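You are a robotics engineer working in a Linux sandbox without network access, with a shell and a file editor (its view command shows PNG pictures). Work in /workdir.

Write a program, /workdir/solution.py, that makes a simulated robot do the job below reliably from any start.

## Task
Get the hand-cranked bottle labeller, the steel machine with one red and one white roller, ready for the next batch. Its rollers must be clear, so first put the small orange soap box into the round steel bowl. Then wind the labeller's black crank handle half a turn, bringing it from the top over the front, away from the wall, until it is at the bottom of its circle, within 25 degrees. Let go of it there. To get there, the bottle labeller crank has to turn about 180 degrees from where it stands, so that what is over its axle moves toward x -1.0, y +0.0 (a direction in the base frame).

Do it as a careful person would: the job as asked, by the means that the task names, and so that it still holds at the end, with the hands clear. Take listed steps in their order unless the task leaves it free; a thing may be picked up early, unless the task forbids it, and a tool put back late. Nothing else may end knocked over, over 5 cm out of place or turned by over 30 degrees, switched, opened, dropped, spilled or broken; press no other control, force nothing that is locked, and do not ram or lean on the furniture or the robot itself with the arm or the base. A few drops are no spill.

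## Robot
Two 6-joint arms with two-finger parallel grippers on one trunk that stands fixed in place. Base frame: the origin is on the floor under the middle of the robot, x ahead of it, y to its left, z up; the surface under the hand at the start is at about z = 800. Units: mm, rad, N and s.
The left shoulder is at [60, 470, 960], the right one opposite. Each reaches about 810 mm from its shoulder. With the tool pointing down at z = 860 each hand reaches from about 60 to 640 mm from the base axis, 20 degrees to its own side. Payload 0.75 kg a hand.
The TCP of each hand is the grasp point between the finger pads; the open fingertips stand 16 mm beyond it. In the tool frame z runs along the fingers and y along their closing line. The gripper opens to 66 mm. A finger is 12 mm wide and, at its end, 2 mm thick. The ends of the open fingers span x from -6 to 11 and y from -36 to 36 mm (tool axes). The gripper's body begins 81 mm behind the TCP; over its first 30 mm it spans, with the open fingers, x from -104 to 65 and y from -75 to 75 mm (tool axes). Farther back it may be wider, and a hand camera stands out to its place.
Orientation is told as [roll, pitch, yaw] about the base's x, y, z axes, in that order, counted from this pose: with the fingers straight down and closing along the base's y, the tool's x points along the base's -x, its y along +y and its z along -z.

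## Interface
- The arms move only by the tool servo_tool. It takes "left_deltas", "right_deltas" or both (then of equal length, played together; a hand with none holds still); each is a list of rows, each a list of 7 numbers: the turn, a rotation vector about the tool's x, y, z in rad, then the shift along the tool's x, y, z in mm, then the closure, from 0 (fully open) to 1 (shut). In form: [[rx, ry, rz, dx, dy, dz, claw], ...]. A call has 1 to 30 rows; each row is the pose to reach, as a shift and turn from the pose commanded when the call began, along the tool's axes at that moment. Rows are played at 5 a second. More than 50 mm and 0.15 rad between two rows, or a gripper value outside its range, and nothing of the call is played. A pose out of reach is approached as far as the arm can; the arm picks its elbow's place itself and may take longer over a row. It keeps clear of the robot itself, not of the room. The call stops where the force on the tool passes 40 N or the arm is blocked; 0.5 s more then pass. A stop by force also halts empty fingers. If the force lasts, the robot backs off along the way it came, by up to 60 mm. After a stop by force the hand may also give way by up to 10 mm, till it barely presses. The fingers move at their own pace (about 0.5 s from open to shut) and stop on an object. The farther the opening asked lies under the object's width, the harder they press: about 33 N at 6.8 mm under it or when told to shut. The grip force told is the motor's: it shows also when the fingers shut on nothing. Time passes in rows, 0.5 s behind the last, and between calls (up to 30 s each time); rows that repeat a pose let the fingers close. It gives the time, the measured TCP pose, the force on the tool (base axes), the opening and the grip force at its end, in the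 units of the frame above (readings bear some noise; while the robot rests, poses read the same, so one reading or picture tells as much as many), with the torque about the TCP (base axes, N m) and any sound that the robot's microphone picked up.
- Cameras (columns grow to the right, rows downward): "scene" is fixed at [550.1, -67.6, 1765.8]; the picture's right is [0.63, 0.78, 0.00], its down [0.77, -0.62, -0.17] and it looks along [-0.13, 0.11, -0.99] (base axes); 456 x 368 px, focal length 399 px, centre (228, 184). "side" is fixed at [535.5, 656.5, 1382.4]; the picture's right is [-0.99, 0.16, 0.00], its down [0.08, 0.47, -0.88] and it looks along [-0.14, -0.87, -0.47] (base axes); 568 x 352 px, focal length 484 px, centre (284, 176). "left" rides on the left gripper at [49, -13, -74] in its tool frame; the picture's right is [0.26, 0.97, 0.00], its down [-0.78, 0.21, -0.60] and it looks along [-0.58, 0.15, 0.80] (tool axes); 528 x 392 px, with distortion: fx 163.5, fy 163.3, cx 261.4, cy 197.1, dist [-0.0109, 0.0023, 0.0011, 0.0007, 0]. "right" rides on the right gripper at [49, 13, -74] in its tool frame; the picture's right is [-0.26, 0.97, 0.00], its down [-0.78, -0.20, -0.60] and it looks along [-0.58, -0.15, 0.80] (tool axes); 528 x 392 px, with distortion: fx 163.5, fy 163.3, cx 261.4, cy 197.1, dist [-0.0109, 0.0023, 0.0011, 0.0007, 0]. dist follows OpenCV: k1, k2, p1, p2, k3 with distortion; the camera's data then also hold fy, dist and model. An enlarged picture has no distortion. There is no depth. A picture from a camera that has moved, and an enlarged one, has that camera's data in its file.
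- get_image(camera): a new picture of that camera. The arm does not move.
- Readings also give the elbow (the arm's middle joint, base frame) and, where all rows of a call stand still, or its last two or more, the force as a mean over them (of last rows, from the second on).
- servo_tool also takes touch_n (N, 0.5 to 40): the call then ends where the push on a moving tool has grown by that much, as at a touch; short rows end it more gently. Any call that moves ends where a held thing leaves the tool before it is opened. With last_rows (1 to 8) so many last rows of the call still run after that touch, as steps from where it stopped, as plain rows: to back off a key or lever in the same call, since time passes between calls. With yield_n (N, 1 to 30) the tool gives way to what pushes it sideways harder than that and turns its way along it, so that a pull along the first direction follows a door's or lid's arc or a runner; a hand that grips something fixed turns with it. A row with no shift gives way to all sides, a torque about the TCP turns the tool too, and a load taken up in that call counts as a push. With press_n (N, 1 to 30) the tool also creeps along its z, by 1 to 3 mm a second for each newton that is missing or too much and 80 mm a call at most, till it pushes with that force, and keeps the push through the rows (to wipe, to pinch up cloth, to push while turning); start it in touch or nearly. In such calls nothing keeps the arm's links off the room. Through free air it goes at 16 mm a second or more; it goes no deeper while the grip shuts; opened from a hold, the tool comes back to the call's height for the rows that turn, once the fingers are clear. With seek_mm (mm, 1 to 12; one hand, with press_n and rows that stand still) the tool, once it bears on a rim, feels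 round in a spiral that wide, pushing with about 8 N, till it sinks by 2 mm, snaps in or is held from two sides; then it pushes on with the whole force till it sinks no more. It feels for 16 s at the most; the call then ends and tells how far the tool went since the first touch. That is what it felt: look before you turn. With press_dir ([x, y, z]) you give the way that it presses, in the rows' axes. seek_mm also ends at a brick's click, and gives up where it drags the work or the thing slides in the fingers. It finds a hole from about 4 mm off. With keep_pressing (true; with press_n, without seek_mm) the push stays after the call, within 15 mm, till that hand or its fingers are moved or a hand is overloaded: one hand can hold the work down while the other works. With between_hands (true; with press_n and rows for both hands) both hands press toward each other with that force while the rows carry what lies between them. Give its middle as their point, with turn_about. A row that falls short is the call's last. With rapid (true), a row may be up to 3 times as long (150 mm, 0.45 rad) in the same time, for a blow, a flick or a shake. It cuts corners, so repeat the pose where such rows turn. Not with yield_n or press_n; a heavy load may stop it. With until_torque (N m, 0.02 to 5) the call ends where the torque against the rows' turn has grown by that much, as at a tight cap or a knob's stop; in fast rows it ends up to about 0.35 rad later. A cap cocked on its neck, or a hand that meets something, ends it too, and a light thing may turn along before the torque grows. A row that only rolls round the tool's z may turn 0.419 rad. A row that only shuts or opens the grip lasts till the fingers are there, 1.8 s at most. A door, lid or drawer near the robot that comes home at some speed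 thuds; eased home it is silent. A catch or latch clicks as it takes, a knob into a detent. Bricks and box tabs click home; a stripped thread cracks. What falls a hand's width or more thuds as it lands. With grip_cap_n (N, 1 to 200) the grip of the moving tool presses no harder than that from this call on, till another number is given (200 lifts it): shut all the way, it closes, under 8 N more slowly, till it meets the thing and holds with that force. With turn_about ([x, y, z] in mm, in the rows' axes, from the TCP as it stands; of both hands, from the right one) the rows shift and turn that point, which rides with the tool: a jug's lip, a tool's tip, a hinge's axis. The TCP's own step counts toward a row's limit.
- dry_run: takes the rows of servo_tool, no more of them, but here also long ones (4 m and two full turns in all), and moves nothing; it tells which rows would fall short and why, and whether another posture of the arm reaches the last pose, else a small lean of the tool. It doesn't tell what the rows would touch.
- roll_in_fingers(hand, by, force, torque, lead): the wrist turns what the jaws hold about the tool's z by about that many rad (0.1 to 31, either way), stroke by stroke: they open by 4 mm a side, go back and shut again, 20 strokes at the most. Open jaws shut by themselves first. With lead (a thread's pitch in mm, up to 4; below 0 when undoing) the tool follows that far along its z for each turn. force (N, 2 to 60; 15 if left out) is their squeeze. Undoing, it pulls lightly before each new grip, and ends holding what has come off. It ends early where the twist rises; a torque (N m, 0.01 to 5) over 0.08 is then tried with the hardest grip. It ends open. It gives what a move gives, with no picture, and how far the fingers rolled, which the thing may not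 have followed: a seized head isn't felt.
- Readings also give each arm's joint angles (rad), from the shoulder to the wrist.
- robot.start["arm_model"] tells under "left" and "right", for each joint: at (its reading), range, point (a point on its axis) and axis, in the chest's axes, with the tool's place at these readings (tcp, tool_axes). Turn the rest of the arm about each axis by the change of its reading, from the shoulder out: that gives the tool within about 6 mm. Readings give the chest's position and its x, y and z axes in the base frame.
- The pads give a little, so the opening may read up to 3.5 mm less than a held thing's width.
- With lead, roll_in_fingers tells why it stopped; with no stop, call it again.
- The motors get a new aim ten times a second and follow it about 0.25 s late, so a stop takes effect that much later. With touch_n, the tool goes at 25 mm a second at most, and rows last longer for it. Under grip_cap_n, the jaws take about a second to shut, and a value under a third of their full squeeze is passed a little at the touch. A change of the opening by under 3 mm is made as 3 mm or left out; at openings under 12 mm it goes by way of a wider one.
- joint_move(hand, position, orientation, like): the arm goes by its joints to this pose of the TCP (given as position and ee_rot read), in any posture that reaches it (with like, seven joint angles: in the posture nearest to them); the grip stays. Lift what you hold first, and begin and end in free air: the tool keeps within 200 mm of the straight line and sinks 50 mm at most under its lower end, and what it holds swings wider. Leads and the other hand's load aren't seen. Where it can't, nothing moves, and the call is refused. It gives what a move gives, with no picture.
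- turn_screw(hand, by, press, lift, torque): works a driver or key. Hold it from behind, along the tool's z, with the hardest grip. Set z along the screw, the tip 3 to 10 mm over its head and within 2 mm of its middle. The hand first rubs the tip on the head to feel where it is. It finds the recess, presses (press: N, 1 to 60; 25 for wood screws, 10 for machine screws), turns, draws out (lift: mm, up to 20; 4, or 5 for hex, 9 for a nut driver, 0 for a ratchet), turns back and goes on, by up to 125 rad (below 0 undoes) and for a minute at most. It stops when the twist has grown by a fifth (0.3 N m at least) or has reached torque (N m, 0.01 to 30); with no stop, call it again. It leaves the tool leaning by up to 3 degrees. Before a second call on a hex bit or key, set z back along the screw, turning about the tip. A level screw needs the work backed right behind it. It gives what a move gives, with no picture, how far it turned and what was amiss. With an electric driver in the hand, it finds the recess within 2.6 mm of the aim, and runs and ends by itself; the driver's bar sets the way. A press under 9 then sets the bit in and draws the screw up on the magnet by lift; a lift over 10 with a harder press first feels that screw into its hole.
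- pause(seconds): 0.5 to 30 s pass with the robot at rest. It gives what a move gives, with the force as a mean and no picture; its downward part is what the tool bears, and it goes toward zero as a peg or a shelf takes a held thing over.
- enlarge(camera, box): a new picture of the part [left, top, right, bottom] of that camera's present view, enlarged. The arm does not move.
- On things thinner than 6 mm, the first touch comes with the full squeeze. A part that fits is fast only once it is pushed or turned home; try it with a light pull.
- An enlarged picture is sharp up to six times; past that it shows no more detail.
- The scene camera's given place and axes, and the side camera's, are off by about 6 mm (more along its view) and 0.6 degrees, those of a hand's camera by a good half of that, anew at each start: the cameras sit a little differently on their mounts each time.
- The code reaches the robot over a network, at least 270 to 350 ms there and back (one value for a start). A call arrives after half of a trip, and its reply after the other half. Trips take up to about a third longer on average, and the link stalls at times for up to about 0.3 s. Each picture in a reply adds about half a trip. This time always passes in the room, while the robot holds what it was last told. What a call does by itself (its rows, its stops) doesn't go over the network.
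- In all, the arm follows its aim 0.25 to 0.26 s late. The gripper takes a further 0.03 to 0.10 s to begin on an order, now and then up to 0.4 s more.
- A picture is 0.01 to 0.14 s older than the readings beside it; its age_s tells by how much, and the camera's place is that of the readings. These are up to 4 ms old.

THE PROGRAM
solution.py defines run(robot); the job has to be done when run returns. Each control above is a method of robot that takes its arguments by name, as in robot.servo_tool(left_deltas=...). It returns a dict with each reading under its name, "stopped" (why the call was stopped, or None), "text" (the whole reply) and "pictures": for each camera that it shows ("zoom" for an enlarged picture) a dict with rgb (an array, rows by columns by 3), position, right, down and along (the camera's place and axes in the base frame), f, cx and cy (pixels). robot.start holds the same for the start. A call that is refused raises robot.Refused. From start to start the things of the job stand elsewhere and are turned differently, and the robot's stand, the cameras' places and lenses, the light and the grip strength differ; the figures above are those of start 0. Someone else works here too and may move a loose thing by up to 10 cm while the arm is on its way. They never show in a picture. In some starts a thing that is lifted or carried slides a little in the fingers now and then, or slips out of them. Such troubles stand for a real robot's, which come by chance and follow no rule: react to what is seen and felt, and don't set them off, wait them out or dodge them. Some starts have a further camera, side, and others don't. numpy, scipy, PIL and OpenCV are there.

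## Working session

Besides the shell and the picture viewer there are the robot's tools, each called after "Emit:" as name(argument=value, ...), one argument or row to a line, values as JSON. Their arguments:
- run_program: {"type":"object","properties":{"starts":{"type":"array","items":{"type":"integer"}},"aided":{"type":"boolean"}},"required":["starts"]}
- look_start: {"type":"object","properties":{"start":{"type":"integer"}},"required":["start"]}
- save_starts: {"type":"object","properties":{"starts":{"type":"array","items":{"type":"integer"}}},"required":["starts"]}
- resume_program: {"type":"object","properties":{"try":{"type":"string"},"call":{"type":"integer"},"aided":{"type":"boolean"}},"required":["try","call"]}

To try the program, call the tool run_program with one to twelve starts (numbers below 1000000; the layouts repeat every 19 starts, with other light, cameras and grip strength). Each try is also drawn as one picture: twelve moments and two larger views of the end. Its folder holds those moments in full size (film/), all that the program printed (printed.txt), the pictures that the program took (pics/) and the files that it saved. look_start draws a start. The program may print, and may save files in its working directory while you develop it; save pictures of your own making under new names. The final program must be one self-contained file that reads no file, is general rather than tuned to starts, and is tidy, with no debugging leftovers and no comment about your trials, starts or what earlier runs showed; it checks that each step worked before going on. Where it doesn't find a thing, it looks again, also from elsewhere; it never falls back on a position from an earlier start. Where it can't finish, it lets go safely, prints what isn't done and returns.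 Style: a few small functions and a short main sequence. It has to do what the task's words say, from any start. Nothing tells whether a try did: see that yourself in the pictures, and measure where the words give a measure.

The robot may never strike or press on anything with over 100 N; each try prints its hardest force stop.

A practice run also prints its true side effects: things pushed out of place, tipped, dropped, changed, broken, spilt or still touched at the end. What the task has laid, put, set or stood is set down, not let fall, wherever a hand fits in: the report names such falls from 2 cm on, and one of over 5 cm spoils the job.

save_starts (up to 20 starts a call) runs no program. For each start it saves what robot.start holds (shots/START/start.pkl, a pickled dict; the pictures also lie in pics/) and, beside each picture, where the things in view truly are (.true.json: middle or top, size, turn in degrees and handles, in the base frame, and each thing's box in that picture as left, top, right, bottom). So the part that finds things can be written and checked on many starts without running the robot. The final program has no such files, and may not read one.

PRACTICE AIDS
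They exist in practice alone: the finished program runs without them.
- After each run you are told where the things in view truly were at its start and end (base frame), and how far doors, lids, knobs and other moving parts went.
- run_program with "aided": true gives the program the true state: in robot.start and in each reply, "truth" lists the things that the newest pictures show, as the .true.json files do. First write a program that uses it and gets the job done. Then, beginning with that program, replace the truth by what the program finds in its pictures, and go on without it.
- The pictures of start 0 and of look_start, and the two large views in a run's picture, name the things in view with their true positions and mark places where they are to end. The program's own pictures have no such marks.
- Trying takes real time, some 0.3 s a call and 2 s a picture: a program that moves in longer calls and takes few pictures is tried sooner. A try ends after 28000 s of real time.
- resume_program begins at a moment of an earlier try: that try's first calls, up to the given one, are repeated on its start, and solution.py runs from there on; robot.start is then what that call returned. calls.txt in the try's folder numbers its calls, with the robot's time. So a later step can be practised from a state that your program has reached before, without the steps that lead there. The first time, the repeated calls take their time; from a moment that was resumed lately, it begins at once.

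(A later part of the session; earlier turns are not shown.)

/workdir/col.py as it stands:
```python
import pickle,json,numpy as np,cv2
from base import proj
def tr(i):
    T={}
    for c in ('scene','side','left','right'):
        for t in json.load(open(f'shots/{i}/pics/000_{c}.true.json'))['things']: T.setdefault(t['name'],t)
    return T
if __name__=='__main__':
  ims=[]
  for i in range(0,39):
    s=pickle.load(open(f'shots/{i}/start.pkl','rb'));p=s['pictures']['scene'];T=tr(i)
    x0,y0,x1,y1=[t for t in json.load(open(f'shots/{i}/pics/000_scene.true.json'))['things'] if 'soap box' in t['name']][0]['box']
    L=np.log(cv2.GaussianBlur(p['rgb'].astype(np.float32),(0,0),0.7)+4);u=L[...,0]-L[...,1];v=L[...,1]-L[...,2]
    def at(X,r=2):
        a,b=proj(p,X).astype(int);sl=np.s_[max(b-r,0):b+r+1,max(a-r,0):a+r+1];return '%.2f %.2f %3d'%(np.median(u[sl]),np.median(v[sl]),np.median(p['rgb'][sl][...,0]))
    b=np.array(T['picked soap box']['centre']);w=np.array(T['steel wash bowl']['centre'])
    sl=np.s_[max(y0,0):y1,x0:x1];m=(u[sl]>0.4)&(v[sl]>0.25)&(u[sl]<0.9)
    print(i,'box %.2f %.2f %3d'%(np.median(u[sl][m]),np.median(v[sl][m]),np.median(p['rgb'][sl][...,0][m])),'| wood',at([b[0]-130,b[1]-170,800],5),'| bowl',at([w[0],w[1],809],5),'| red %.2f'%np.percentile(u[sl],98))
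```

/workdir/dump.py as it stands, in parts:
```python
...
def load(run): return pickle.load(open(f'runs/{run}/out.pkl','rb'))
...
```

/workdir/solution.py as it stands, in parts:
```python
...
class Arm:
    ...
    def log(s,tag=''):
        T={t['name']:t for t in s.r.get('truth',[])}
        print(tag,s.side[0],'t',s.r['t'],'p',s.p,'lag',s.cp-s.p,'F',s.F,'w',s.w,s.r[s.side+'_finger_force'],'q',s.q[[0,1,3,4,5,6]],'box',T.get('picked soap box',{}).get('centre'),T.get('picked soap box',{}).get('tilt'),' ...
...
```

```bash
cd /workdir && cat > sol.py <<'E'
"""Puts the soap box from the labeller's rollers into the bowl, then winds the crank to the bottom."""
from collections import namedtuple
from itertools import product

import cv2
import numpy as np
from numpy.linalg import norm
from scipy.optimize import least_squares
from scipy.spatial.transform import Rotation as Rot

X, Y, Z = np.eye(3)
DOWN = np.diag([-1.0, 1.0, -1.0])

# Sizes of the things, in mm. The labeller's place is that of its red roller; its axle lies along y.
TABLE = 800.0
AXLE_HEIGHT, ROLLER_TOP = 75.0, 87.0
CRANK_RADIUS, HANDLE_OUT = 53.0, 137.0
BOWL_RADIUS, BOWL_HEIGHT, BOWL_DEPTH = 88.0, 75.0, 66.0
BOX_SIZE = np.array([85.0, 32.0, 60.0])

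# The arm: wrist to TCP, usable shoulder to wrist, and how far the soft joints hang under a rising aim.
HAND_LENGTH, ARM_REACH, RISE_LAG = 200.0, 590.0, 22.0
HAND_CORNERS = np.array([[x, side * y, z] for side in (-1, 1) for x, y, z in (
    (0, 38, 16), (22, 55, -50), (-22, 55, -50), (20, 75, -81), (77, 22, -54), (-104, 30, -81), (45, 30, -160))])
FAR, NEAR = 90.0, 55.0

Pose = namedtuple("Pose", "p R")


class Trouble(Exception):
    """A step could not be done."""


def ring(n):
    a = np.arange(n) * 2 * np.pi / n
    return np.c_[np.cos(a), np.sin(a), np.zeros(n)]


def unit(v):
    return v / norm(v)


def tilted(tilt, heading):
    """Tool axes with the fingers raised from straight down toward a heading (degrees), closing level."""
    return Rot.from_euler("yz", [-tilt, heading], degrees=True).as_matrix() @ DOWN


def heading_of(v):
    return np.degrees(np.arctan2(v[1], v[0]))


# ---------------------------------------------------------------- seeing

SIDES = ring(24)[:, :2]
BOX_CORNERS = np.array(list(product((-0.5, 0.5), repeat=3))) * BOX_SIZE
BOX_RESTS = [(Rot.from_euler("xyz", [roll, pitch, yaw], degrees=True).as_matrix(), odds)
             for roll, pitch, odds in ((0, 0, 0), (90, 0, 0), (0, 90, 5)) for yaw in (0, 45, 90, 135)]
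HANDLE_SHAPE = np.concatenate([ring(16)[:, [0, 2, 1]] * r + y * Y
                               for r, y in ((6.5, -30), (10, -26.5), (10, 26.5), (6.5, 30))])


def project(pic, points):
    """Pixels of base-frame points; those behind the camera fall far outside the picture."""
    d = points - pic["position"]
    uv = d @ np.c_[pic["right"], pic["down"]] / np.maximum(d @ pic["along"], 1e-3)[..., None]
    if "dist" in pic:
        r2 = np.minimum((uv ** 2).sum(-1, keepdims=True), 5)
        uv = uv * (1 + pic["dist"][0] * r2 + pic["dist"][1] * r2 ** 2)
    return uv * pic["f"] + [pic["cx"], pic["cy"]]


def colours(pic):
    return cv2.GaussianBlur(pic["rgb"].astype(np.float32), (0, 0), 0.8) + 10


def log_colours_at(pic, places, offsets):
    """Log red, green and blue at each offset from each place; NaN outside the picture."""
    uv = np.clip(project(pic, places[:, None] + offsets), -9, 9999).astype(np.float32)
    rgb = cv2.remap(np.log(colours(pic)), uv, None, cv2.INTER_LINEAR, borderValue=(np.nan,) * 3)
    return np.moveaxis(rgb, -1, 0)


def share(value, low, high):
    """How far the values lie from low toward high, as a mean over the last axis; unseen counts as 0."""
    return np.nan_to_num(np.clip((value - low) / (high - low), 0, 1)).mean(-1)


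def labeller_score(pic, places):
    """A red roller with a white one in front of it, and nothing red around them."""
    roller = np.outer([-74, -62, -50, -38, 38, 50, 62, 74], Y) + 5 * Z
    r, g, b = log_colours_at(pic, places, np.r_[roller, roller - 40 * X, roller + 28 * X, [92 * Y, -92 * Y]])
    red = r - 2 * g + b
    return (share(red[:, :8], 0.2, 0.7) * share(b[:, 8:16] - b[:, :8], 0.4, 1.2)
            * (1 - share(red[:, 8:24], 0.2, 0.5)) ** 2 * (1 - 0.5 * share(red[:, 24:], 0.2, 0.5)))


def bowl_score(pic, places):
    """An edge all round the rim, with steel grey inside it."""
    rim = ring(36)
    r, g, b = log_colours_at(pic, places, np.r_[rim * (BOWL_RADIUS + 5), rim * (BOWL_RADIUS - 5), rim[::3] * 60])
    warm = r - b
    grey = np.percentile(np.log(colours(pic)) @ [1, 0, -1], 15)
    edge = abs(g[:, 36:72] - g[:, :36]) / 2 + abs(warm[:, 36:72] - warm[:, :36])
    return share(edge, 0.05, 0.3) * (1 - share(warm[:, 36:] - grey, 0.15, 0.4))


def search(pic, score, least, near, span, rise=0):
    """The place within span sideways and rise upward of near that scores best; None if that is under least."""
    for across, upward, step in ((span, rise, 6), (6, min(rise, 6), 1.5)):
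        s = np.arange(-across, across + 1, step)
        places = near + np.stack(np.meshgrid(s, s, np.arange(-upward, upward + 1, step)), -1).reshape(-1, 3)
        scores = score(pic, places)
        near = places[np.argmax(scores)]
    return near if scores.max() > least else None


def find_labeller(pic):
    return search(pic, labeller_score, 0.35, np.array([550, 0, TABLE + AXLE_HEIGHT]), 420)


def find_bowl(pic):
    return search(pic, bowl_score, 0.7, np.array([450, 0, TABLE + BOWL_HEIGHT]), 420)


def outlines(mask):
    """The convex outline, told by its extent toward each side, of every fair-sized blob that is wholly in view."""
    mask = cv2.morphologyEx(mask.astype(np.uint8), cv2.MORPH_OPEN, np.ones((3, 3)))
    blobs = [blob[:, 0] for blob in cv2.findContours(mask, cv2.RETR_EXTERNAL, cv2.CHAIN_APPROX_NONE)[0]]
    return [(blob @ SIDES.T).max(0) + 0.5 for blob in blobs
            if len(blob) > 50 and blob.min() > 0 and (blob.max(0) + 1 < mask.shape[::-1]).all()]


def rough_place(pic, outline, shape, R):
    """About where a shape must be to show at this spot and this large."""
    middle = (outline[[0, 6]] - outline[[12, 18]]) / 2
    ray = 300 * (pic["along"] + np.c_[pic["right"], pic["down"]] @ (middle - [pic["cx"], pic["cy"]]) / pic["f"])
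    size = np.ptp(project(pic, pic["position"] + ray + shape @ R.T) @ SIDES.T, axis=0).mean()
    return pic["position"] + ray * size / (2 * outline.mean())


def fit_outline(pic, outline, shape, guess, slack):
    """Shifts and turns a shape from guess, by about slack, till it shows this outline. Gives misfit and pose."""
    def pose(v):
        return Pose(guess.p + v[:3] * slack[:3], Rot.from_rotvec(v[3:] * slack[3:]).as_matrix() @ guess.R)

    def misfit(v):
        p, R = pose(v)
        return np.r_[((project(pic, p + shape @ R.T) @ SIDES.T).max(0) - outline) / (0.4 + outline.mean() / 35), v]

    best = least_squares(misfit, np.zeros(6), loss="soft_l1", max_nfev=25)
    return best.cost, pose(best.x)


def best_fit(fits, most):
    cost, pose = min(fits, key=lambda fit: fit[0], default=(np.inf, None))
    return pose if cost < most else None


def find_handle(pic, near):
    """The pose of the black handle, somewhere within the crank's sweep of near; None if it isn't seen."""
    grey, fits = np.log(colours(pic)).mean(-1), []
    for level in np.arange(3.0, 4.7, 0.1):
        for outline in outlines(grey < level):
            p = rough_place(pic, outline, HANDLE_SHAPE, np.eye(3))
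            if norm(p - near) < 2.3 * CRANK_RADIUS and abs(p[1] - near[1]) < 60:
                fits.append(fit_outline(pic, outline, HANDLE_SHAPE, Pose(p, np.eye(3)), (50, 50, 50, 0.08, 0.01, 0.08)))
    return best_fit(fits, 6)


def orange_outlines(pic):
    r, g, b = np.moveaxis(colours(pic), -1, 0)
    hue = (g - b) / np.maximum(r - b, 1)
    orange = (hue > 0.31) & (hue < 0.5) & (r - b > 35)
    for level in np.arange(0.35, 0.7, 0.05):
        yield from outlines(orange & (r - b > level * r))


def find_box(pic, axle):
    """The pose of the orange box, resting on the rollers or about the table; None if it isn't seen."""
    fits = []
    for outline, (R, odds) in product(orange_outlines(pic), BOX_RESTS):
        p = rough_place(pic, outline, BOX_CORNERS, R)
        on_rollers = abs(p[0] - axle[0]) < 80 and abs(p[1] - axle[1]) < 100
        height = TABLE + (ROLLER_TOP if on_rollers else 4) + abs(R[2]) @ BOX_SIZE / 2
        ray = p - pic["position"]
        if abs(p[2] - height) < 30 + 0.2 * abs(ray[2]) and norm(p[:2] - axle[:2]) < 450:
            guess = Pose(pic["position"] + ray * (height - pic["position"][2]) / ray[2], R)
            cost, pose = fit_outline(pic, outline, BOX_CORNERS, guess, (80, 80, 15, 0.07, 0.07, 1))
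            fits.append((cost + odds, pose))
    return best_fit(fits, 15)


# ---------------------------------------------------------------- moving

class Arm:
    """One arm. It keeps the pose last commanded (aim), which rows count from, beside the measured one (at)."""

    def __init__(self, robot, side):
        self.robot, self.side, self.closure = robot, side, 0.0
        self.outward = 1 if side == "left" else -1
        self.shoulder = np.array(robot.start["chest position"]) + [60, 470 * self.outward, 0]
        self.read(robot.start)
        self.aim = self.at

    def read(self, reply):
        turn = Rot.from_euler("xyz", reply[self.side + "_ee_rot"]).as_matrix()
        self.at = Pose(np.array(reply[self.side + "_position"]), turn @ DOWN)
        self.width = reply[self.side + "_width"]

    def picture(self):
        return self.robot.get_image(camera=self.side)["pictures"][self.side]

    def reaches(self, p, R):
        return norm(p - HAND_LENGTH * R[:, 2] - self.shoulder) < ARM_REACH

    def holds_box(self):
        return self.closure == 1 and 24 < self.width < 63

    def play(self, poses, **options):
        """One servo call through these poses. False if it was stopped."""
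        rows = [np.r_[Rot.from_matrix(self.aim.R.T @ R).as_rotvec(), (p - self.aim.p) @ self.aim.R, self.closure].tolist()
                for p, R in poses]
        reply = self.robot.servo_tool(**{self.side + "_deltas": rows}, **options)
        self.read(reply)
        self.aim = self.at if reply["stopped"] else poses[-1]
        return not reply["stopped"]

    def follow(self, path, R, speed):
        """Leads the aim through the points of path at speed (mm/s), turning evenly to R. False if it was stopped."""
        path = np.r_[[self.aim.p], path]
        way = np.r_[0, np.cumsum(norm(np.diff(path, axis=0), axis=1))]
        turn = Rot.from_matrix(self.aim.R.T @ R).as_rotvec()
        count = 1 + int(max(way[-1] * 5 / speed, norm(turn) / 0.1))
        poses = [Pose(np.array([np.interp(k * way[-1], way, axis) for axis in path.T]),
                      self.aim.R @ Rot.from_rotvec(k * turn).as_matrix()) for k in np.arange(1, count + 1) / count]
        return all(self.play(poses[i:i + 30]) for i in range(0, count, 30))

    def move(self, p, R, speed=110):
        """Goes straight to a pose. Joint friction alone can set off a force stop, so it tries once more, slowly."""
        for pace in (speed, min(speed, 25)):
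            lead = RISE_LAG * Z * (p[2] > self.at.p[2] + 5)
            if self.follow([self.at.p + lead, p + lead], R, pace):
                return True
        return False

    def settle(self, p, R):
        """Goes slowly to a pose and makes up for what the tool trails. False if it stays well short."""
        self.move(p, R, 30)
        for _ in range(2):
            if 3 < norm(p - self.at.p) < 15:
                self.follow([self.aim.p + p - self.at.p], R, 20)
        return norm(p - self.at.p) < 10

    def grip(self, opening, force=25):
        self.closure = 1 - opening / 66
        self.play([self.aim], grip_cap_n=force)

    def back_off(self, distance):
        """Stops pressing, opens the fingers and draws back along them."""
        self.move(self.at.p, self.aim.R, 50)
        self.grip(66)
        self.move(self.at.p - distance * self.aim.R[:, 2], self.aim.R, 50)

    def park(self):
        self.move(np.array([300, 330 * self.outward, TABLE + 270]), DOWN, 150)


def views(robot, arms):
    """Pictures of the table: from the fixed camera, again with the arms aside, then from each hand."""
    yield robot.get_image(camera="scene")["pictures"]["scene"]
    for arm in arms:
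        arm.park()
    yield robot.get_image(camera="scene")["pictures"]["scene"]
    for arm, (x, tilt) in product(arms, ((500, 35), (400, 10))):
        arm.move(np.array([x, 140 * arm.outward, TABLE + 250]), tilted(tilt, -15 * arm.outward))
        pic = arm.picture()
        arm.park()
        yield pic


def locate(robot, arms, find, name):
    for pic in views(robot, arms):
        found = find(pic)
        if found is not None:
            return found
    raise Trouble(f"the {name} was not found")


def close_in(arm, thing, grasp_for, find):
    """Looks at a thing from ever closer, as the hand lies off its readings, till it is seen where expected."""
    back = FAR
    for _ in range(6):
        p, R = grasp_for(thing)
        arm.move(p - back * R[:, 2], R, 110 if back > NEAR else 50)
        seen = find(arm.picture(), thing)
        if seen is None:
            back = min(back + 30, 150)
            continue
        shift, thing = norm(seen.p - thing.p), seen
        if back == NEAR and shift < 12:
            return thing
        back = FAR if shift > 35 else NEAR
    return None


# ---------------------------------------------------------------- the soap box

def intrusion(p, R, axle, bowl):
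    """How deep the hand at this pose would be in the table, the bowl or the labeller."""
    corners = p + HAND_CORNERS @ R.T
    in_bowl = norm(corners[:, :2] - bowl[:2], axis=1) < BOWL_RADIUS + 12
    in_labeller = (abs(corners[:, :2] - axle[:2] - [25, 0]) < [110, 100]).all(1)
    top = TABLE + np.where(in_labeller, ROLLER_TOP + 10, np.where(in_bowl, BOWL_HEIGHT + 8, 3))
    return np.maximum(top - corners[:, 2], 0).max()


def plan_grasp(arms, box, axle, bowl):
    """The arm and pose, as upright as reach and room allow, that take the box by its upper, nearer part."""
    up = np.argmax(abs(box.R[2]))
    across = 2 if up == 1 else 1
    length = BOX_SIZE[3 - up - across]
    plans = []
    for arm, flip, skew, tilt in product(arms, (-90, 90), (0, -6, 6, -12, 12), range(8, 61, 4)):
        heading = heading_of(box.R[:, across]) + flip
        R, ahead = tilted(tilt, heading + skew), tilted(90, heading)[:, 2]
        p = box.p + (BOX_SIZE[up] / 2 - 9) * Z - (length / 2 - 18) * tilt / 56 * ahead
        if arm.reaches(p, R) and unit(box.p - arm.shoulder) @ ahead > -0.2:
            cost = tilt + abs(skew) * BOX_SIZE[across] / 12 + 5 * intrusion(p, R, axle, bowl)
            plans.append((cost, arm, Pose(p, R)))
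    if not plans:
        raise Trouble("the soap box lies out of reach")
    return min(plans, key=lambda plan: plan[0])[1:]


def pick_box(arm, box, axle, bowl):
    """Grips and lifts the box. Gives where the TCP took it and how high over the box's foot, or None."""
    def grasp_for(seen):
        return plan_grasp([arm], seen, axle, bowl)[1]

    box = close_in(arm, box, grasp_for, lambda pic, _: find_box(pic, axle))
    if box is None:
        return None
    grasp = grasp_for(box)
    arm.settle(grasp.p - 35 * grasp.R[:, 2], grasp.R)
    if arm.settle(*grasp):
        arm.grip(0)
    if not arm.holds_box():
        arm.back_off(FAR)
        return None
    toward_shoulder = unit((arm.shoulder - grasp.p) * [1, 1, 0])
    arm.move(np.r_[grasp.p[:2], max(grasp.p[2] + 55, TABLE + 175)] + 12 * toward_shoulder, grasp.R, 50)
    return grasp, BOX_SIZE[np.argmax(abs(box.R[2]))] - 9


def set_in_bowl(arm, bowl, grasp, grip_height):
    """Carries the box over the bowl, sights the rim and lowers the box onto the floor. False if it didn't get there."""
    heading = heading_of(bowl - arm.shoulder)
    tilt = max(np.degrees(np.arccos(-grasp.R[2, 2])) - 23, 10)
    while tilt < 45 and not arm.reaches(bowl + 100 * Z, tilted(tilt, heading)):
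        tilt += 3
    R, ahead = tilted(tilt, heading), tilted(90, heading)[:, 2]
    for short, height, span in ((50, 160, 132), (15, 115, 30)):
        arm.move(bowl - short * ahead + height * Z, R, 80)
        bowl = search(arm.picture(), bowl_score, 0.3, bowl, span, 24) if arm.holds_box() else None
        if bowl is None:
            return False
    lowest = 2 - (HAND_CORNERS[4] @ R.T)[2]
    arm.settle(bowl - 5 * ahead + 90 * Z, R)
    arm.move(bowl - 5 * ahead + max(grip_height - BOWL_DEPTH + 4, lowest) * Z, R, 30)
    return norm((arm.at.p - bowl)[:2]) < 35 and arm.at.p[2] < bowl[2] + 45


def let_go(arm):
    """Opens the fingers round the box that has been set down, and leaves upward."""
    arm.move(arm.at.p, arm.aim.R, 50)
    arm.grip(min(arm.width + 24, 66))
    arm.move(arm.at.p + 100 * Z - 30 * arm.aim.R[:, 2], arm.aim.R, 60)
    arm.grip(66)


def clear_rollers(robot, arms, axle):
    """Brings the box into the bowl, from wherever it lies, till it is seen there."""
    for tries_left in range(4, -1, -1):
        bowl = locate(robot, arms, find_bowl, "bowl")
        box = locate(robot, arms, lambda pic: find_box(pic, axle), "soap box")
        if norm((box.p - bowl)[:2]) < BOWL_RADIUS - 15:
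            return
        if not tries_left:
            raise Trouble("the soap box could not be brought into the bowl")
        arm = plan_grasp(arms, box, axle, bowl)[0]
        held = pick_box(arm, box, axle, bowl)
        if held:
            if not set_in_bowl(arm, bowl, *held) and arm.holds_box():
                arm.move(held[0].p + 70 * Z - 20 * X, held[0].R, 80)
                arm.move(*held[0], 30)
            let_go(arm)
        arm.park()


# ---------------------------------------------------------------- the crank

CRANK_FINGERS = tilted(62, -45)[:, 2]
CRANK_JAW = unit(np.cross(Y, CRANK_FINGERS))
CRANK_HAND = np.c_[np.cross(CRANK_JAW, CRANK_FINGERS), CRANK_JAW, CRANK_FINGERS]


def on_circle(angle):
    """The handle's offset from the axle when wound this many degrees from the top over the front."""
    a = np.radians(angle)
    return CRANK_RADIUS * (np.multiply.outer(np.cos(a), Z) - np.multiply.outer(np.sin(a), X))


def sight_handle(arm, near):
    handle = close_in(arm, Pose(near, np.eye(3)), lambda seen: Pose(seen.p + 5 * Y, CRANK_HAND),
                      lambda pic, last: find_handle(pic, last.p))
    if handle is None:
        raise Trouble("the crank handle was not found")
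    return handle.p


def sweep(arm, start, first, last):
    """Leads the tool, which is at start for the angle first, round the handle's circle to the angle last."""
    angles = np.linspace(first, last, 2 + int(abs(last - first) / 3))
    for part in np.array_split(angles[1:], 1 + len(angles) // 14):
        arm.follow(start - on_circle(first) + on_circle(part), CRANK_HAND, 16)


def pull_handle(arm, handle, angle, goal):
    """Over the top and front: draws the handle along, loose between the fingers, so that it can turn in them."""
    if arm.settle(handle + 5 * Y, CRANK_HAND):
        arm.grip(26)
        sweep(arm, handle + 5 * Y, angle, goal)


def push_handle(arm, handle, angle, goal):
    """Under the axle the fingers have no room round the handle: pushes it on in the notch between their tips."""
    arm.grip(12)
    if arm.settle(handle - 38 * CRANK_FINGERS, CRANK_HAND):
        sweep(arm, handle - 29 * CRANK_FINGERS + arm.aim.p - arm.at.p, angle, goal)


def wind_crank(arm, axle):
    """Winds the handle stroke by stroke, and measures its angle after each."""
    handle = sight_handle(arm, axle + HANDLE_OUT * Y + on_circle(0))
    hub, angle = handle - on_circle(0), 0
    for _ in range(6):
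        stroke, goal = (pull_handle, 120) if angle < 90 else (push_handle, 180)
        stroke(arm, handle, angle, goal)
        arm.back_off(FAR)
        handle = sight_handle(arm, hub + on_circle(goal))
        angle = (np.degrees(np.arctan2(hub[0] - handle[0], handle[2] - hub[2])) + 60) % 360 - 60
        if angle > 171:
            break
    if abs(angle - 180) > 20:
        raise Trouble(f"the crank stands {angle:.0f} degrees from the top")


def run(robot):
    arms = [Arm(robot, "left"), Arm(robot, "right")]
    steps = ["put the soap box into the bowl", "wind the crank to the bottom"]
    try:
        axle = locate(robot, arms, find_labeller, "labeller")
        for arm in arms:
            arm.park()
        clear_rollers(robot, arms, axle)
        steps.pop(0)
        wind_crank(arms[0], axle)
        print("Done: the soap box is in the bowl and the crank handle is at the bottom.")
    except (Trouble, robot.Refused) as trouble:
        print(f"Not done: {'; '.join(steps)}. Reason: {trouble}.")
    for arm in arms:
        arm.park()
E
cat > dev.py <<'E'


# ---- development wrapper
import pickle
np.set_printoptions(precision=0,suppress=True,linewidth=170)
_run=run; _EV=[]; _T={}
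def _tr():
    b=_T.get('picked soap box',{});c=_T.get('bottle labeller crank',{})
    return f"box {[int(v) for v in b.get('centre',[])]} {b.get('yaw')} {b.get('tilt')} crank {c.get('now')}"
class _Spy:
    def __init__(s,r): s._r=r;s.start=r.start;s.Refused=r.Refused;_T.update({t['name']:t for t in r.start.get('truth',[])})
    def __getattr__(s,n):
        def f(**kw):
            r=getattr(s._r,n)(**kw);_T.update({t['name']:t for t in r.get('truth',[])})
            _EV.append((n,kw,dict(r),dict(_T)));return r
        return f
_L=open('log.txt','w')
def _wrap(name):
    g=globals();f=g[name]
    def w(*a,**k):
        r=f(*a,**k);v=r.p if isinstance(r,Pose) else r if isinstance(r,(np.ndarray,bool,np.bool_)) or r is None else ''
        print('#',len(_EV),name,v,_tr(),file=_L,flush=True);return r
    g[name]=w
for _n in 'search find_box find_handle pick_box set_in_bowl pull_handle push_handle let_go'.split(): _wrap(_n)
_play=Arm.play
def _p(s,poses,**k):
    r=_play(s,poses,**k);e=_EV[-1][2]
    print(len(_EV),s.side[0],e['t'],s.at.p,'lag',poses[-1].p-s.at.p,'F',np.array(e[s.side+'_force']),'w',round(s.width),'c',_T.get('bottle labeller crank',{}).get('now'),(e['stopped'] or '')[:90],file=_L,flush=True);return r
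Arm.play=_p
def run(robot):
    try: _run(_Spy(robot))
    finally: pickle.dump((robot.start,_EV),open('ev.pkl','wb'))
E
python - <<'E'
import pickle
s=pickle.load(open('/workdir/shots/0/start.pkl','rb'));print([k for k in s])
E
cat sol.py dev.py > solution.py; python -c "
import sol,numpy as np
np.set_printoptions(precision=3,suppress=True)
print(sol.CRANK_HAND, sol.tilted(56,0), sol.tilted(90,30)[:,2])
print(sol.plan_grasp.__doc__)"
```

```text
['stopped', 'text', 't', 'left_position', 'left_ee_rot', 'left_force', 'left_wrist_torque', 'left_width', 'left_finger_force', 'left_joint angles', 'left_elbow', 'right_position', 'right_ee_rot', 'right_force', 'right_wrist_torque', 'right_width', 'right_finger_force', 'right_joint angles', 'right_elbow', 'chest position', 'chest axes', 'pictures', 'arm_model']
[[-0.499 -0.601  0.624]
 [-0.781  0.    -0.624]
 [ 0.375 -0.799 -0.469]] [[-0.559  0.     0.829]
 [ 0.     1.     0.   ]
 [-0.829  0.    -0.559]] [ 0.866  0.5   -0.   ]
The arm and pose, as upright as reach and room allow, that take the box by its upper, nearer part.
```

Emit:
run_program(
  starts=[0,3,9,11],
  aided=true,
)

```text
start 0: the program ran to its end; ended at 270 s after 133 calls; force stops 0; side effects: none; picture: runs/008_start0/film.png
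truly, at the start (base frame, mm): picked soap box middle [678.0, -80.0, 917.0], turned 180.0 degrees; steel wash bowl middle [411.0, 0.0, 838.0], turned 119.0 degrees; bottle labeller crank middle [698.0, -51.0, 886.0], turned to 0.0 degrees (shut 0.0, open 360.0); unstamped soap bar middle [399.0, -210.0, 812.0], turned -90.0 degrees; unstamped soap bar middle [399.0, -295.0, 812.0], turned -90.0 degrees; unstamped soap bar middle [399.0, -380.0, 812.0], turned -90.0 degrees
truly, at the end (base frame, mm): picked soap box middle [398.0, -24.0, 839.0], turned -131.0 degrees; steel wash bowl middle [411.0, 0.0, 838.0], turned 119.0 degrees; bottle labeller crank middle [699.0, -51.0, 864.0], turned to 186.8 degrees (shut 0.0, open 360.0); unstamped soap bar middle [399.0, -295.0, 812.0], turned -90.0 degrees; unstamped soap bar middle [399.0, -380.0, 812.0], turned -90.0 degrees; unstamped soap bar middle [399.0, -210.0, 812.0], turned -90.0 degrees; coaster blank middle [399.0, -520.0, 803.0], turned -90.0 degrees; coaster blank middle [399.0, -630.0, 803.0], turned -90.0 degrees; soap stamping press handle middle [731.0, -300.0, 973.0], turned to -0.0 degrees (shut 0.0, open 40.0)
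truly, parts that move: bottle labeller crank turns from 0 (shut) to 360 (open) degrees: 0 at the start, -0.1 to 186.8 on the way, 186.8 at the end; soap stamping press handle turns from 0 (shut) to 40 (open) degrees: -0 at the start, -0 to -0 on the way, -0 at the end; bottle labeller idle roller turns from 0 (shut) to 360 (open) degrees: 9.6 at the start, -13 to 206.6 on the way, 206.6 at the end; coaster heat press handle turns from 0 (shut) to 40 (open) degrees: -0 at the start, -0 to -0 on the way, -0 at the end; room light switch rocker turns from -7 (shut) to 7 (open) degrees: 7 at the start, 7 to 7 on the way, 7 at the end
Done: the soap box is in the bowl and the crank handle is at the bottom.

start 3: the program ran to its end; ended at 154 s after 71 calls; force stops 0; side effects: none; picture: runs/008_start3/film.png
truly, at the start (base frame, mm): picked soap box middle [678.0, -80.0, 917.0], turned -180.0 degrees; steel wash bowl middle [510.0, 10.0, 838.0], turned -56.0 degrees; bottle labeller crank middle [698.0, -51.0, 886.0], turned to 0.0 degrees (shut 0.0, open 360.0); unstamped soap bar middle [360.0, -178.0, 812.0], turned -90.0 degrees; unstamped soap bar middle [360.0, -263.0, 812.0], turned -90.0 degrees; unstamped soap bar middle [360.0, -348.0, 812.0], turned -90.0 degrees; bottle labeller idle roller middle [658.0, -80.0, 875.0], turned to 9.6 degrees (shut 0.0, open 360.0)
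truly, at the end (base frame, mm): 
truly, parts that move: bottle labeller crank turns from 0 (shut) to 360 (open) degrees: 0 at the start, 0 to 0 on the way, -0 at the end; bottle labeller idle roller turns from 0 (shut) to 360 (open) degrees: 9.6 at the start, 9.6 to 125.2 on the way, 125.2 at the end; soap stamping press handle turns from 0 (shut) to 40 (open) degrees: -0 at the start, -0 to -0 on the way, -0 at the end; coaster heat press handle turns from 0 (shut) to 40 (open) degrees: -0 at the start, -0 to -0 on the way, -0 at the end
Not done: put the soap box into the bowl; wind the crank to the bottom. Reason: the soap box could not be brought into the bowl.

start 9: the program ran to its end; ended at 75 s after 44 calls; force stops 0; side effects: none; picture: runs/008_start9/film.png
truly, at the start (base frame, mm): picked soap box middle [678.0, -80.0, 917.0], turned 180.0 degrees; steel wash bowl middle [464.0, 19.0, 838.0], turned 168.0 degrees; bottle labeller crank middle [698.0, -51.0, 886.0], turned to 0.0 degrees (shut 0.0, open 360.0); unstamped soap bar middle [453.0, -210.0, 812.0], turned -90.0 degrees; unstamped soap bar middle [453.0, -295.0, 812.0], turned -90.0 degrees; unstamped soap bar middle [453.0, -380.0, 812.0], turned -90.0 degrees; bottle labeller idle roller middle [658.0, -80.0, 875.0], turned to 9.6 degrees (shut 0.0, open 360.0)
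truly, at the end (base frame, mm): picked soap box middle [675.0, -80.0, 917.0], turned 180.0 degrees; steel wash bowl middle [464.0, 19.0, 838.0], turned 168.0 degrees; bottle labeller crank middle [698.0, -51.0, 886.0], turned to -0.0 degrees (shut 0.0, open 360.0); bottle labeller idle roller middle [658.0, -80.0, 875.0], turned to 11.6 degrees (shut 0.0, open 360.0); soap stamping press handle middle [731.0, -300.0, 973.0], turned to -0.0 degrees (shut 0.0, open 40.0); unstamped soap bar middle [453.0, -210.0, 812.0], turned -90.0 degrees; unstamped soap bar middle [453.0, -295.0, 812.0], turned -90.0 degrees; unstamped soap bar middle [453.0, -380.0, 812.0], turned -90.0 degrees; coaster heat press handle middle [742.0, -510.0, 959.0], turned to -0.0 degrees (shut 0.0, open 40.0)
truly, parts that move: bottle labeller crank turns from 0 (shut) to 360 (open) degrees: 0 at the start, 0 to 0 on the way, -0 at the end; bottle labeller idle roller turns from 0 (shut) to 360 (open) degrees: 9.6 at the start, 8.7 to 11.6 on the way, 11.6 at the end; soap stamping press handle turns from 0 (shut) to 40 (open) degrees: -0 at the start, -0 to -0 on the way, -0 at the end; coaster heat press handle turns from 0 (shut) to 40 (open) degrees: -0 at the start, -0 to -0 on the way, -0 at the end; room light switch rocker turns from -7 (shut) to 7 (open) degrees: 7 at the start, 7 to 7 on the way, 7 at the end
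Not done: put the soap box into the bowl; wind the crank to the bottom. Reason: the bowl was not found.

start 11: the program ran to its end; ended at 179 s after 89 calls; force stops 0; side effects: none; picture: runs/008_start11/film.png
truly, at the start (base frame, mm): picked soap box middle [628.0, 70.0, 917.0], turned 180.0 degrees; steel wash bowl middle [460.0, -43.0, 838.0], turned 173.0 degrees; bottle labeller crank middle [648.0, 99.0, 886.0], turned to 0.0 degrees (shut 0.0, open 360.0); unstamped soap bar middle [310.0, -132.0, 812.0], turned -90.0 degrees; unstamped soap bar middle [310.0, -217.0, 812.0], turned -90.0 degrees; unstamped soap bar middle [310.0, -302.0, 812.0], turned -90.0 degrees; bottle labeller idle roller middle [608.0, 70.0, 875.0], turned to 9.6 degrees (shut 0.0, open 360.0); soap stamping press handle middle [681.0, -150.0, 973.0], turned to -0.0 degrees (shut 0.0, open 40.0)
truly, at the end (base frame, mm): picked soap box middle [616.0, 65.0, 917.0], turned -180.0 degrees; steel wash bowl middle [460.0, -43.0, 838.0], turned 173.0 degrees; bottle labeller crank middle [648.0, 99.0, 886.0], turned to -0.3 degrees (shut 0.0, open 360.0); unstamped soap bar middle [310.0, -302.0, 812.0], turned -90.0 degrees; unstamped soap bar middle [310.0, -217.0, 812.0], turned -90.0 degrees; coaster blank middle [310.0, -442.0, 803.0], turned -90.0 degrees; unstamped soap bar middle [310.0, -132.0, 812.0], turned -90.0 degrees; coaster blank middle [310.0, -552.0, 803.0], turned -90.0 degrees; coaster heat press handle middle [692.0, -360.0, 959.0], turned to -0.0 degrees (shut 0.0, open 40.0); plain gift card case middle [310.0, -670.0, 811.0], turned -90.0 degrees; coaster heat press power switch middle [626.0, -475.0, 828.0], turned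 to -7.0 degrees (shut -7.0, open 7.0); soap stamping press handle middle [681.0, -150.0, 973.0], turned to -0.0 degrees (shut 0.0, open 40.0); bottle labeller idle roller middle [608.0, 70.0, 875.0], turned to 137.0 degrees (shut 0.0, open 360.0)
truly, parts that move: bottle labeller crank turns from 0 (shut) to 360 (open) degrees: 0 at the start, -0.3 to 0 on the way, -0.3 at the end; bottle labeller idle roller turns from 0 (shut) to 360 (open) degrees: 9.6 at the start, -19.4 to 137 on the way, 137 at the end; soap stamping press handle turns from 0 (shut) to 40 (open) degrees: -0 at the start, -0 to -0 on the way, -0 at the end; coaster heat press handle turns from 0 (shut) to 40 (open) degrees: -0 at the start, -0 to -0 on the way, -0 at the end; coaster heat press power switch turns from -7 (shut) to 7 (open) degrees: -7 at the start, -7 to -7 on the way, -7 at the end; room light switch rocker turns from -7 (shut) to 7 (open) degrees: 7 at the start, 7 to 7 on the way, 7 at the end
Not done: put the soap box into the bowl; wind the crank to the bottom. Reason: the soap box could not be brought into the bowl.
```

```bash
cd /workdir && for s in 0 3 9 11; do echo == $s; grep '^#' runs/008_start$s/log.txt | head -14 | cut -c1-110; done; echo; awk '/find_handle/{f=1} f' runs/008_start0/log.txt | sed -E 's/ +/ /g; s/box \[.*crank/crank/'
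```

```text
== 0
# 1 search [702. -92. 875.] box [678, -80, 917] 180.0 2 crank 0.0
# 4 search [418.  -8. 875.] box [678, -80, 917] 180.0 2 crank 0.0
# 5 find_box [684. -84. 902.] box [678, -80, 917] 180.0 2 crank 0.0
# 7 find_box [686. -74. 915.] box [678, -80, 917] 180.0 2 crank 0.0
# 9 find_box [683. -76. 920.] box [678, -80, 917] 180.0 2 crank 0.0
# 15 pick_box  box [667, -88, 956] -180.0 2 crank -0.0
# 17 search [380. 110. 892.] box [395, -46, 1004] -131.0 27 crank -0.0
# 19 search None box [376, 95, 970] -131.0 25 crank -0.0
# 19 set_in_bowl False box [376, 95, 970] -131.0 25 crank -0.0
# 25 let_go None box [672, -76, 917] -179.0 1 crank -0.0
# 27 search [418.  -8. 875.] box [672, -76, 917] -179.0 1 crank -0.0
# 28 find_box [677. -81. 904.] box [672, -76, 917] -179.0 1 crank -0.0
# 30 find_box [677. -70. 917.] box [672, -76, 917] -179.0 1 crank -0.0
# 32 find_box [678. -71. 919.] box [672, -76, 917] -179.0 1 crank -0.0
== 3
# 1 search [682. -88. 875.] box [678, -80, 917] -180.0 2 crank 0.0
# 4 search [504.   4. 875.] box [678, -80, 917] -180.0 2 crank 0.0
# 5 find_box [668. -92. 915.] box [678, -80, 917] -180.0 2 crank 0.0
# 7 find_box [673. -74. 919.] box [678, -80, 917] -180.0 2 crank 0.0
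# 9 find_box [671. -76. 919.] box [678, -80, 917] -180.0 2 crank 0.0
# 14 pick_box  box [669, -87, 954] 180.0 2 crank -0.0
# 16 search [ 616. -106.  894.] box [486, -26, 996] -133.0 25 crank -0.0
# 18 search [651. -88. 923.] box [616, -108, 970] -132.0 23 crank -0.0
# 20 set_in_bowl False box [613, -84, 901] -124.0 37 crank -0.0
# 26 let_go None box [522, -113, 830] 4.0 180 crank -0.0
# 28 search [504.   4. 875.] box [522, -113, 830] 4.0 180 crank -0.0
# 29 find_box [ 512. -123.  824.] box [522, -113, 830] 4.0 180 crank -0.0
# 31 find_box [ 522. -106.  835.] box [522, -113, 830] 4.0 180 crank -0.0
# 33 find_box [ 522. -107.  833.] box [522, -113, 830] 4.0 180 crank -0.0
== 9
# 1 search [706. -74. 875.] box [678, -80, 917] 180.0 2 crank 0.0
# 4 search [482.  27. 875.] box [678, -80, 917] 180.0 2 crank 0.0
# 5 find_box [694. -67. 895.] box [678, -80, 917] 180.0 2 crank 0.0
# 7 find_box [674. -91. 900.] box [678, -80, 917] 180.0 2 crank 0.0
# 9 find_box [674. -89. 901.] box [678, -80, 917] 180.0 2 crank 0.0
# 15 pick_box  box [668, -91, 960] 179.0 2 crank 0.0
# 17 search [606. -88. 893.] box [468, 3, 1011] -132.0 27 crank 0.0
# 19 search None box [607, -85, 980] -132.0 26 crank 0.0
# 19 set_in_bowl False box [607, -85, 980] -132.0 26 crank 0.0
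# 25 let_go None box [675, -80, 917] 180.0 2 crank -0.0
# 27 search None box [675, -80, 917] 180.0 2 crank -0.0
# 30 search None box [675, -80, 917] 180.0 2 crank -0.0
# 33 search None box [675, -80, 917] 180.0 2 crank -0.0
# 36 search None box [675, -80, 917] 180.0 2 crank -0.0
== 11
# 1 search [646.  64. 875.] box [628, 70, 917] 180.0 2 crank 0.0
# 4 search [459. -40. 875.] box [628, 70, 917] 180.0 2 crank 0.0
# 5 find_box [632.  65. 909.] box [628, 70, 917] 180.0 2 crank 0.0
# 7 find_box [639.  76. 898.] box [628, 70, 917] 180.0 2 crank 0.0
# 9 find_box [639.  78. 903.] box [628, 70, 917] 180.0 2 crank 0.0
# 14 pick_box  box [622, 76, 958] -178.0 3 crank -0.0
# 16 search [576.  69. 872.] box [438, -14, 1015] 129.0 23 crank -0.0
# 18 search None box [571, 70, 967] 128.0 22 crank -0.0
# 18 set_in_bowl False box [571, 70, 967] 128.0 22 crank -0.0
# 24 let_go None box [629, 67, 917] -179.0 2 crank -0.0
# 26 search [459. -40. 875.] box [629, 67, 917] -179.0 2 crank -0.0
# 27 find_box [633.  64. 912.] box [629, 67, 917] -179.0 2 crank -0.0
# 29 find_box [643.  77. 897.] box [629, 67, 917] -179.0 2 crank -0.0
# 31 find_box [642.  79. 904.] box [629, 67, 917] -179.0 2 crank -0.0

# 105 find_handle [708. 58. 927.] crank -0.1
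106 l 216.0 [671. 96. 954.] lag [ 3. 1. -1.] F [-20. 8. 2.] w 66 c -0.1 
# 107 find_handle [706. 58. 927.] crank -0.1
108 l 219.5 [707. 64. 928.] lag [-1. -2. -1.] F [-28. 12. 2.] w 66 c -0.1 
109 l 221.6 [707. 62. 930.] lag [-1. 0. -2.] F [ 4. -1. 4.] w 26 c -0.1 
110 l 224.5 [678. 65. 895.] lag [-1. -3. 24.] F [ 25. -11. -6.] w 26 c 43.7 
111 l 227.1 [661. 66. 876.] lag [-1. -4. 24.] F [ 20. -8. -10.] w 26 c 72.8 
112 l 229.9 [655. 65. 865.] lag [-2. -3. 8.] F [11. -4. -5.] w 26 c 87.1 
113 l 232.5 [659. 60. 853.] lag [ 2. 2. -5.] F [-13. 7. 10.] w 26 c 97.1 
# 113 pull_handle None crank 97.1
114 l 233.6 [659. 61. 852.] lag [-0. -0. 1.] F [-7. 5. 6.] w 26 c 98.3 
115 l 234.8 [658. 59. 852.] lag [1. 1. 1.] F [-1. 2. 3.] w 66 c 98.3 
116 l 238.0 [601. 113. 896.] lag [ 0. 2. 20.] F [ 15. -10. -9.] w 66 c 98.3 
117 l 239.2 [605. 116. 898.] lag [-1. 3. -8.] F [ 2. -1. 4.] w 66 c 98.3 
# 118 find_handle [655. 60. 858.] crank 98.3
119 l 241.5 [620. 100. 885.] lag [ 1. -1. -2.] F [-12. 9. 6.] w 66 c 98.3 
# 120 find_handle [652. 61. 862.] crank 98.3
121 l 244.5 [621. 99. 886.] lag [-0. -0. -2.] F [-6. 4. 5.] w 12 c 98.3 
122 l 246.1 [628. 85. 882.] lag [ 0. -1. -2.] F [-13. 9. 8.] w 12 c 98.3 
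123 l 250.2 [650. 75. 847.] lag [ 3. 3. -4.] F [-13. 8. 9.] w 12 c 143.6 
124 l 253.4 [683. 73. 837.] lag [ 3. 5. -5.] F [-17. 6. 11.] w 12 c 186.4 
# 124 push_handle None crank 186.4
125 l 254.4 [683. 72. 836.] lag [0. 0. 0.] F [-12. 5. 6.] w 12 c 186.7 
126 l 255.9 [685. 73. 840.] lag [-2. 0. -3.] F [-2. 1. 5.] w 66 c 186.8 
127 l 259.1 [628. 128. 882.] lag [ 0. 1. 22.] F [ 16. -10. -8.] w 66 c 186.8 
128 l 260.6 [648. 118. 865.] lag [ 2. 1. -2.] F [-14. 6. 7.] w 66 c 186.8 
# 129 find_handle [711. 61. 819.] crank 186.8
130 l 263.2 [676. 101. 846.] lag [ 0. -1. -2.] F [-14. 8. 7.] w 66 c 186.8 
# 131 find_handle [716. 58. 816.] crank 186.8
132 l 268.3 [ 304. 329. 1089.] lag [-4. 1. 3.] F [11. -5. 5.] w 66 c 186.8 
133 r 269.4 [ 301. -332. 1064.] lag [-1. 2. 6.] F [8. 5. 7.] w 66 c 186.8 
```

```bash
cd /workdir && cat > evp.py <<'E'
import pickle,sys,cv2,numpy as np
def pics(run):
    st,EV=pickle.load(open(f'runs/{run}/ev.pkl','rb'))
    return {i+1:(list(r['pictures'].values())[0],kw.get('camera'),T,r) for i,(n,kw,r,T) in enumerate(EV) if r.get('pictures')}
def sheet(ims,n=4,size=(396,294)):
    ims=[cv2.resize(i,size,interpolation=cv2.INTER_AREA) for i in ims]
    while len(ims)%n: ims.append(ims[0]*0)
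    cv2.imwrite('v/a.png',np.vstack([np.hstack(ims[r:r+n]) for r in range(0,len(ims),n)]))
def bgr(p,txt=''):
    im=np.ascontiguousarray(p['rgb'][...,::-1]);cv2.putText(im,txt,(4,18),0,0.6,(0,255,0),2);return im
if __name__=='__main__':
    ims=[]
    for a in sys.argv[1:]:
        run,sel=a.split(':');P=pics(run);lo,hi=(int(v) for v in (sel.split('-')*2)[:2])
        ims+=[bgr(P[k][0],f'{run} {k}') for k in P if lo<=k<=hi]
    sheet(ims)
E
python evp.py 008_start9:12-26 008_start3:12-22 008_start11:12-24 008_start0:12-26
```

```text
(no output)
```

View /workdir/v/a.png

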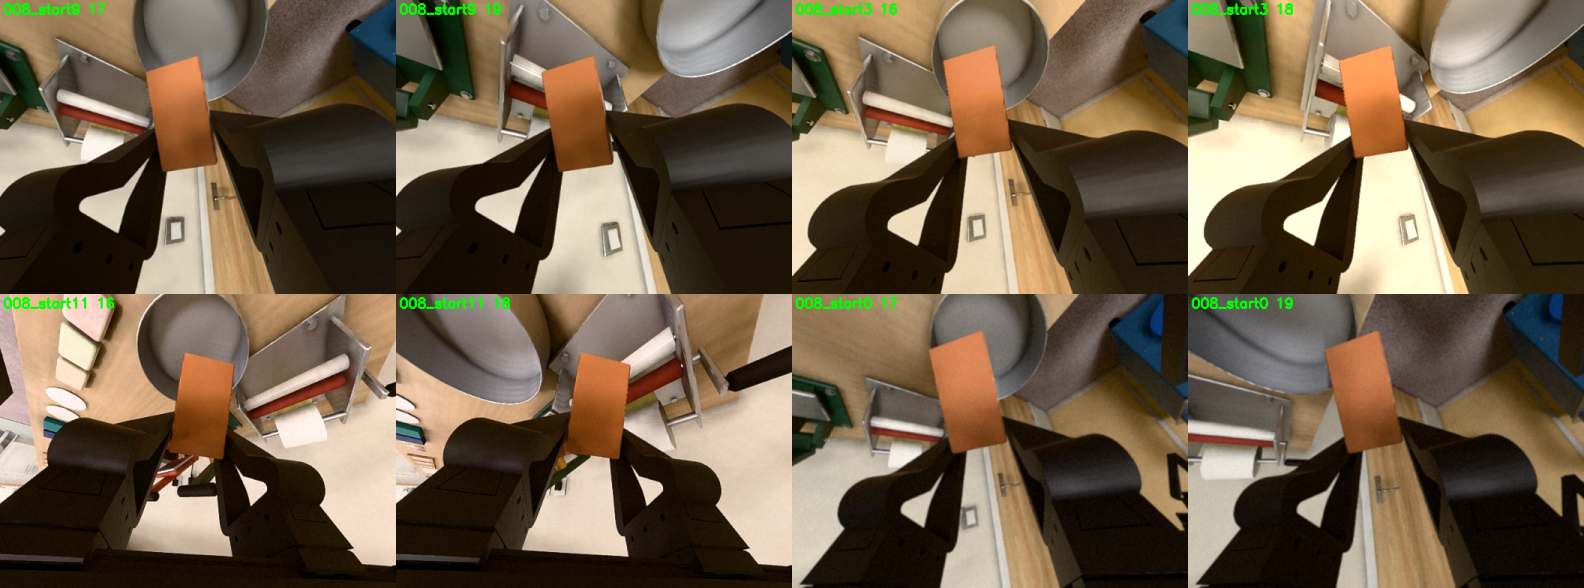

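```bash
cd /workdir && cat > t5.py <<'E'
import pickle,glob,sys,os
from sol import *
from col import tr
from evp import pics
def data():
    if os.path.exists('bowl.pkl'): return pickle.load(open('bowl.pkl','rb'))
    D=[]
    for i in range(39): D.append(('scene',i,pickle.load(open(f'shots/{i}/start.pkl','rb'))['pictures']['scene'],tr(i)['steel wash bowl']['centre']))
    for f in sorted(glob.glob('runs/00[67]*/out.pkl')):
        out,_=pickle.load(open(f,'rb'));c=[t for t in out[0][6] if 'bowl' in t['name']][0]['centre']
        for o in out:
            if o[0] in('over','scene3'): D.append((o[0],f[5:-8],o[5],c))
    for run in ('008_start0','008_start3','008_start9','008_start11'):
        for k,(p,cam,T,r) in pics(run).items():
            c=T['steel wash bowl']['centre']
            if cam=='scene':
                if k<32: D.append(('scene8',f'{run}:{k}',p,c))
            elif r[cam+'_position'][2]>1010: D.append(('hover' if r[cam+'_width']<50 else 'survey',f'{run}:{k}',p,c))
    pickle.dump(D,open('bowl.pkl','wb'));return D
def margins(score):
    res={}
    for kind,name,p,c in data():
        c=np.array([c[0],c[1],875.]);hand='scene' not in kind
        s=np.arange(-132,133,6) if hand else np.arange(-420,421,6)
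        P=(c+[1,2,0] if hand else np.array([450,0,875.]))+np.stack(np.meshgrid(s,s,np.arange(-24,25,6) if hand else 0),-1).reshape(-1,3)
        S=score(p,P);d=norm((P-c)[:,:2],axis=1);k=np.argmax(np.where(d<45,S,-9))
        res.setdefault(kind,[]).append((S[k],S[d>55].max(),name,P[k]-c))
    for kind,v in res.items():
        a=np.array([x[:2] for x in v]);w=sorted(v,key=lambda x:x[0]-x[1])[:2]
        print(f'{kind:7s} n={len(v)} true min {a[:,0].min():.2f} med {np.median(a[:,0]):.2f} | false max {a[:,1].max():.2f} med {np.median(a[:,1]):.2f} | worst',[(x[2],round(float(x[0]),2),round(float(x[1]),2)) for x in w])
    return res
def v2(pic,places,a=4,b=12,lo=0.04,hi=0.2):
    rim=ring(48)
    r,g,bl=log_colours_at(pic,places,np.concatenate([rim*(BOWL_RADIUS+k) for k in(a,-a,-b)])).reshape(3,len(places),3,-1)
    warm=r-bl
    step=np.clip((abs(np.diff(g,axis=1))/2+abs(np.diff(warm,axis=1))-lo)/(hi-lo),0,1)
    return np.nan_to_num(step[:,0]*(1-step[:,1])).mean(-1)
def v3(pic,places):
    rim=ring(48)
    r,g,bl=log_colours_at(pic,places,np.concatenate([rim*(BOWL_RADIUS+k) for k in(4,-4,-12)])).reshape(3,len(places),3,-1)
    warm=r-bl
    edge=abs(g[:,0]-g[:,1])/2+abs(warm[:,0]-warm[:,1])
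    even=abs(warm[:,1]-warm[:,2])+abs(warm[:,1]-np.roll(warm[:,1],2,-1))+abs(g[:,1]-g[:,2])/4
    return share(edge-1.5*even,0,0.15)
if __name__=='__main__':
    for f in (bowl_score,v2,v3): print(f.__name__);margins(f)
E
python t5.py; python evp.py 008_start9:27-44 008_start3:27-45
```

```text
bowl_scoreTraceback (most recent call last):
  File "/workdir/t5.py", line 46, in <module>
    for f in (bowl_score,v2,v3): print(f.__name__);margins(f)
                                                   ~~~~~~~^^^
  File "/workdir/t5.py", line 22, in margins
    for kind,name,p,c in data():
                         ~~~~^^
  File "/workdir/t5.py", line 18, in data
    elif r[cam+'_position'][2]>1010: D.append(('hover' if r[cam+'_width']<50 else 'survey',f'{run}:{k}',p,c))
         ~^^^^^^^^^^^^^^^^^
KeyError: 'right_position'
```

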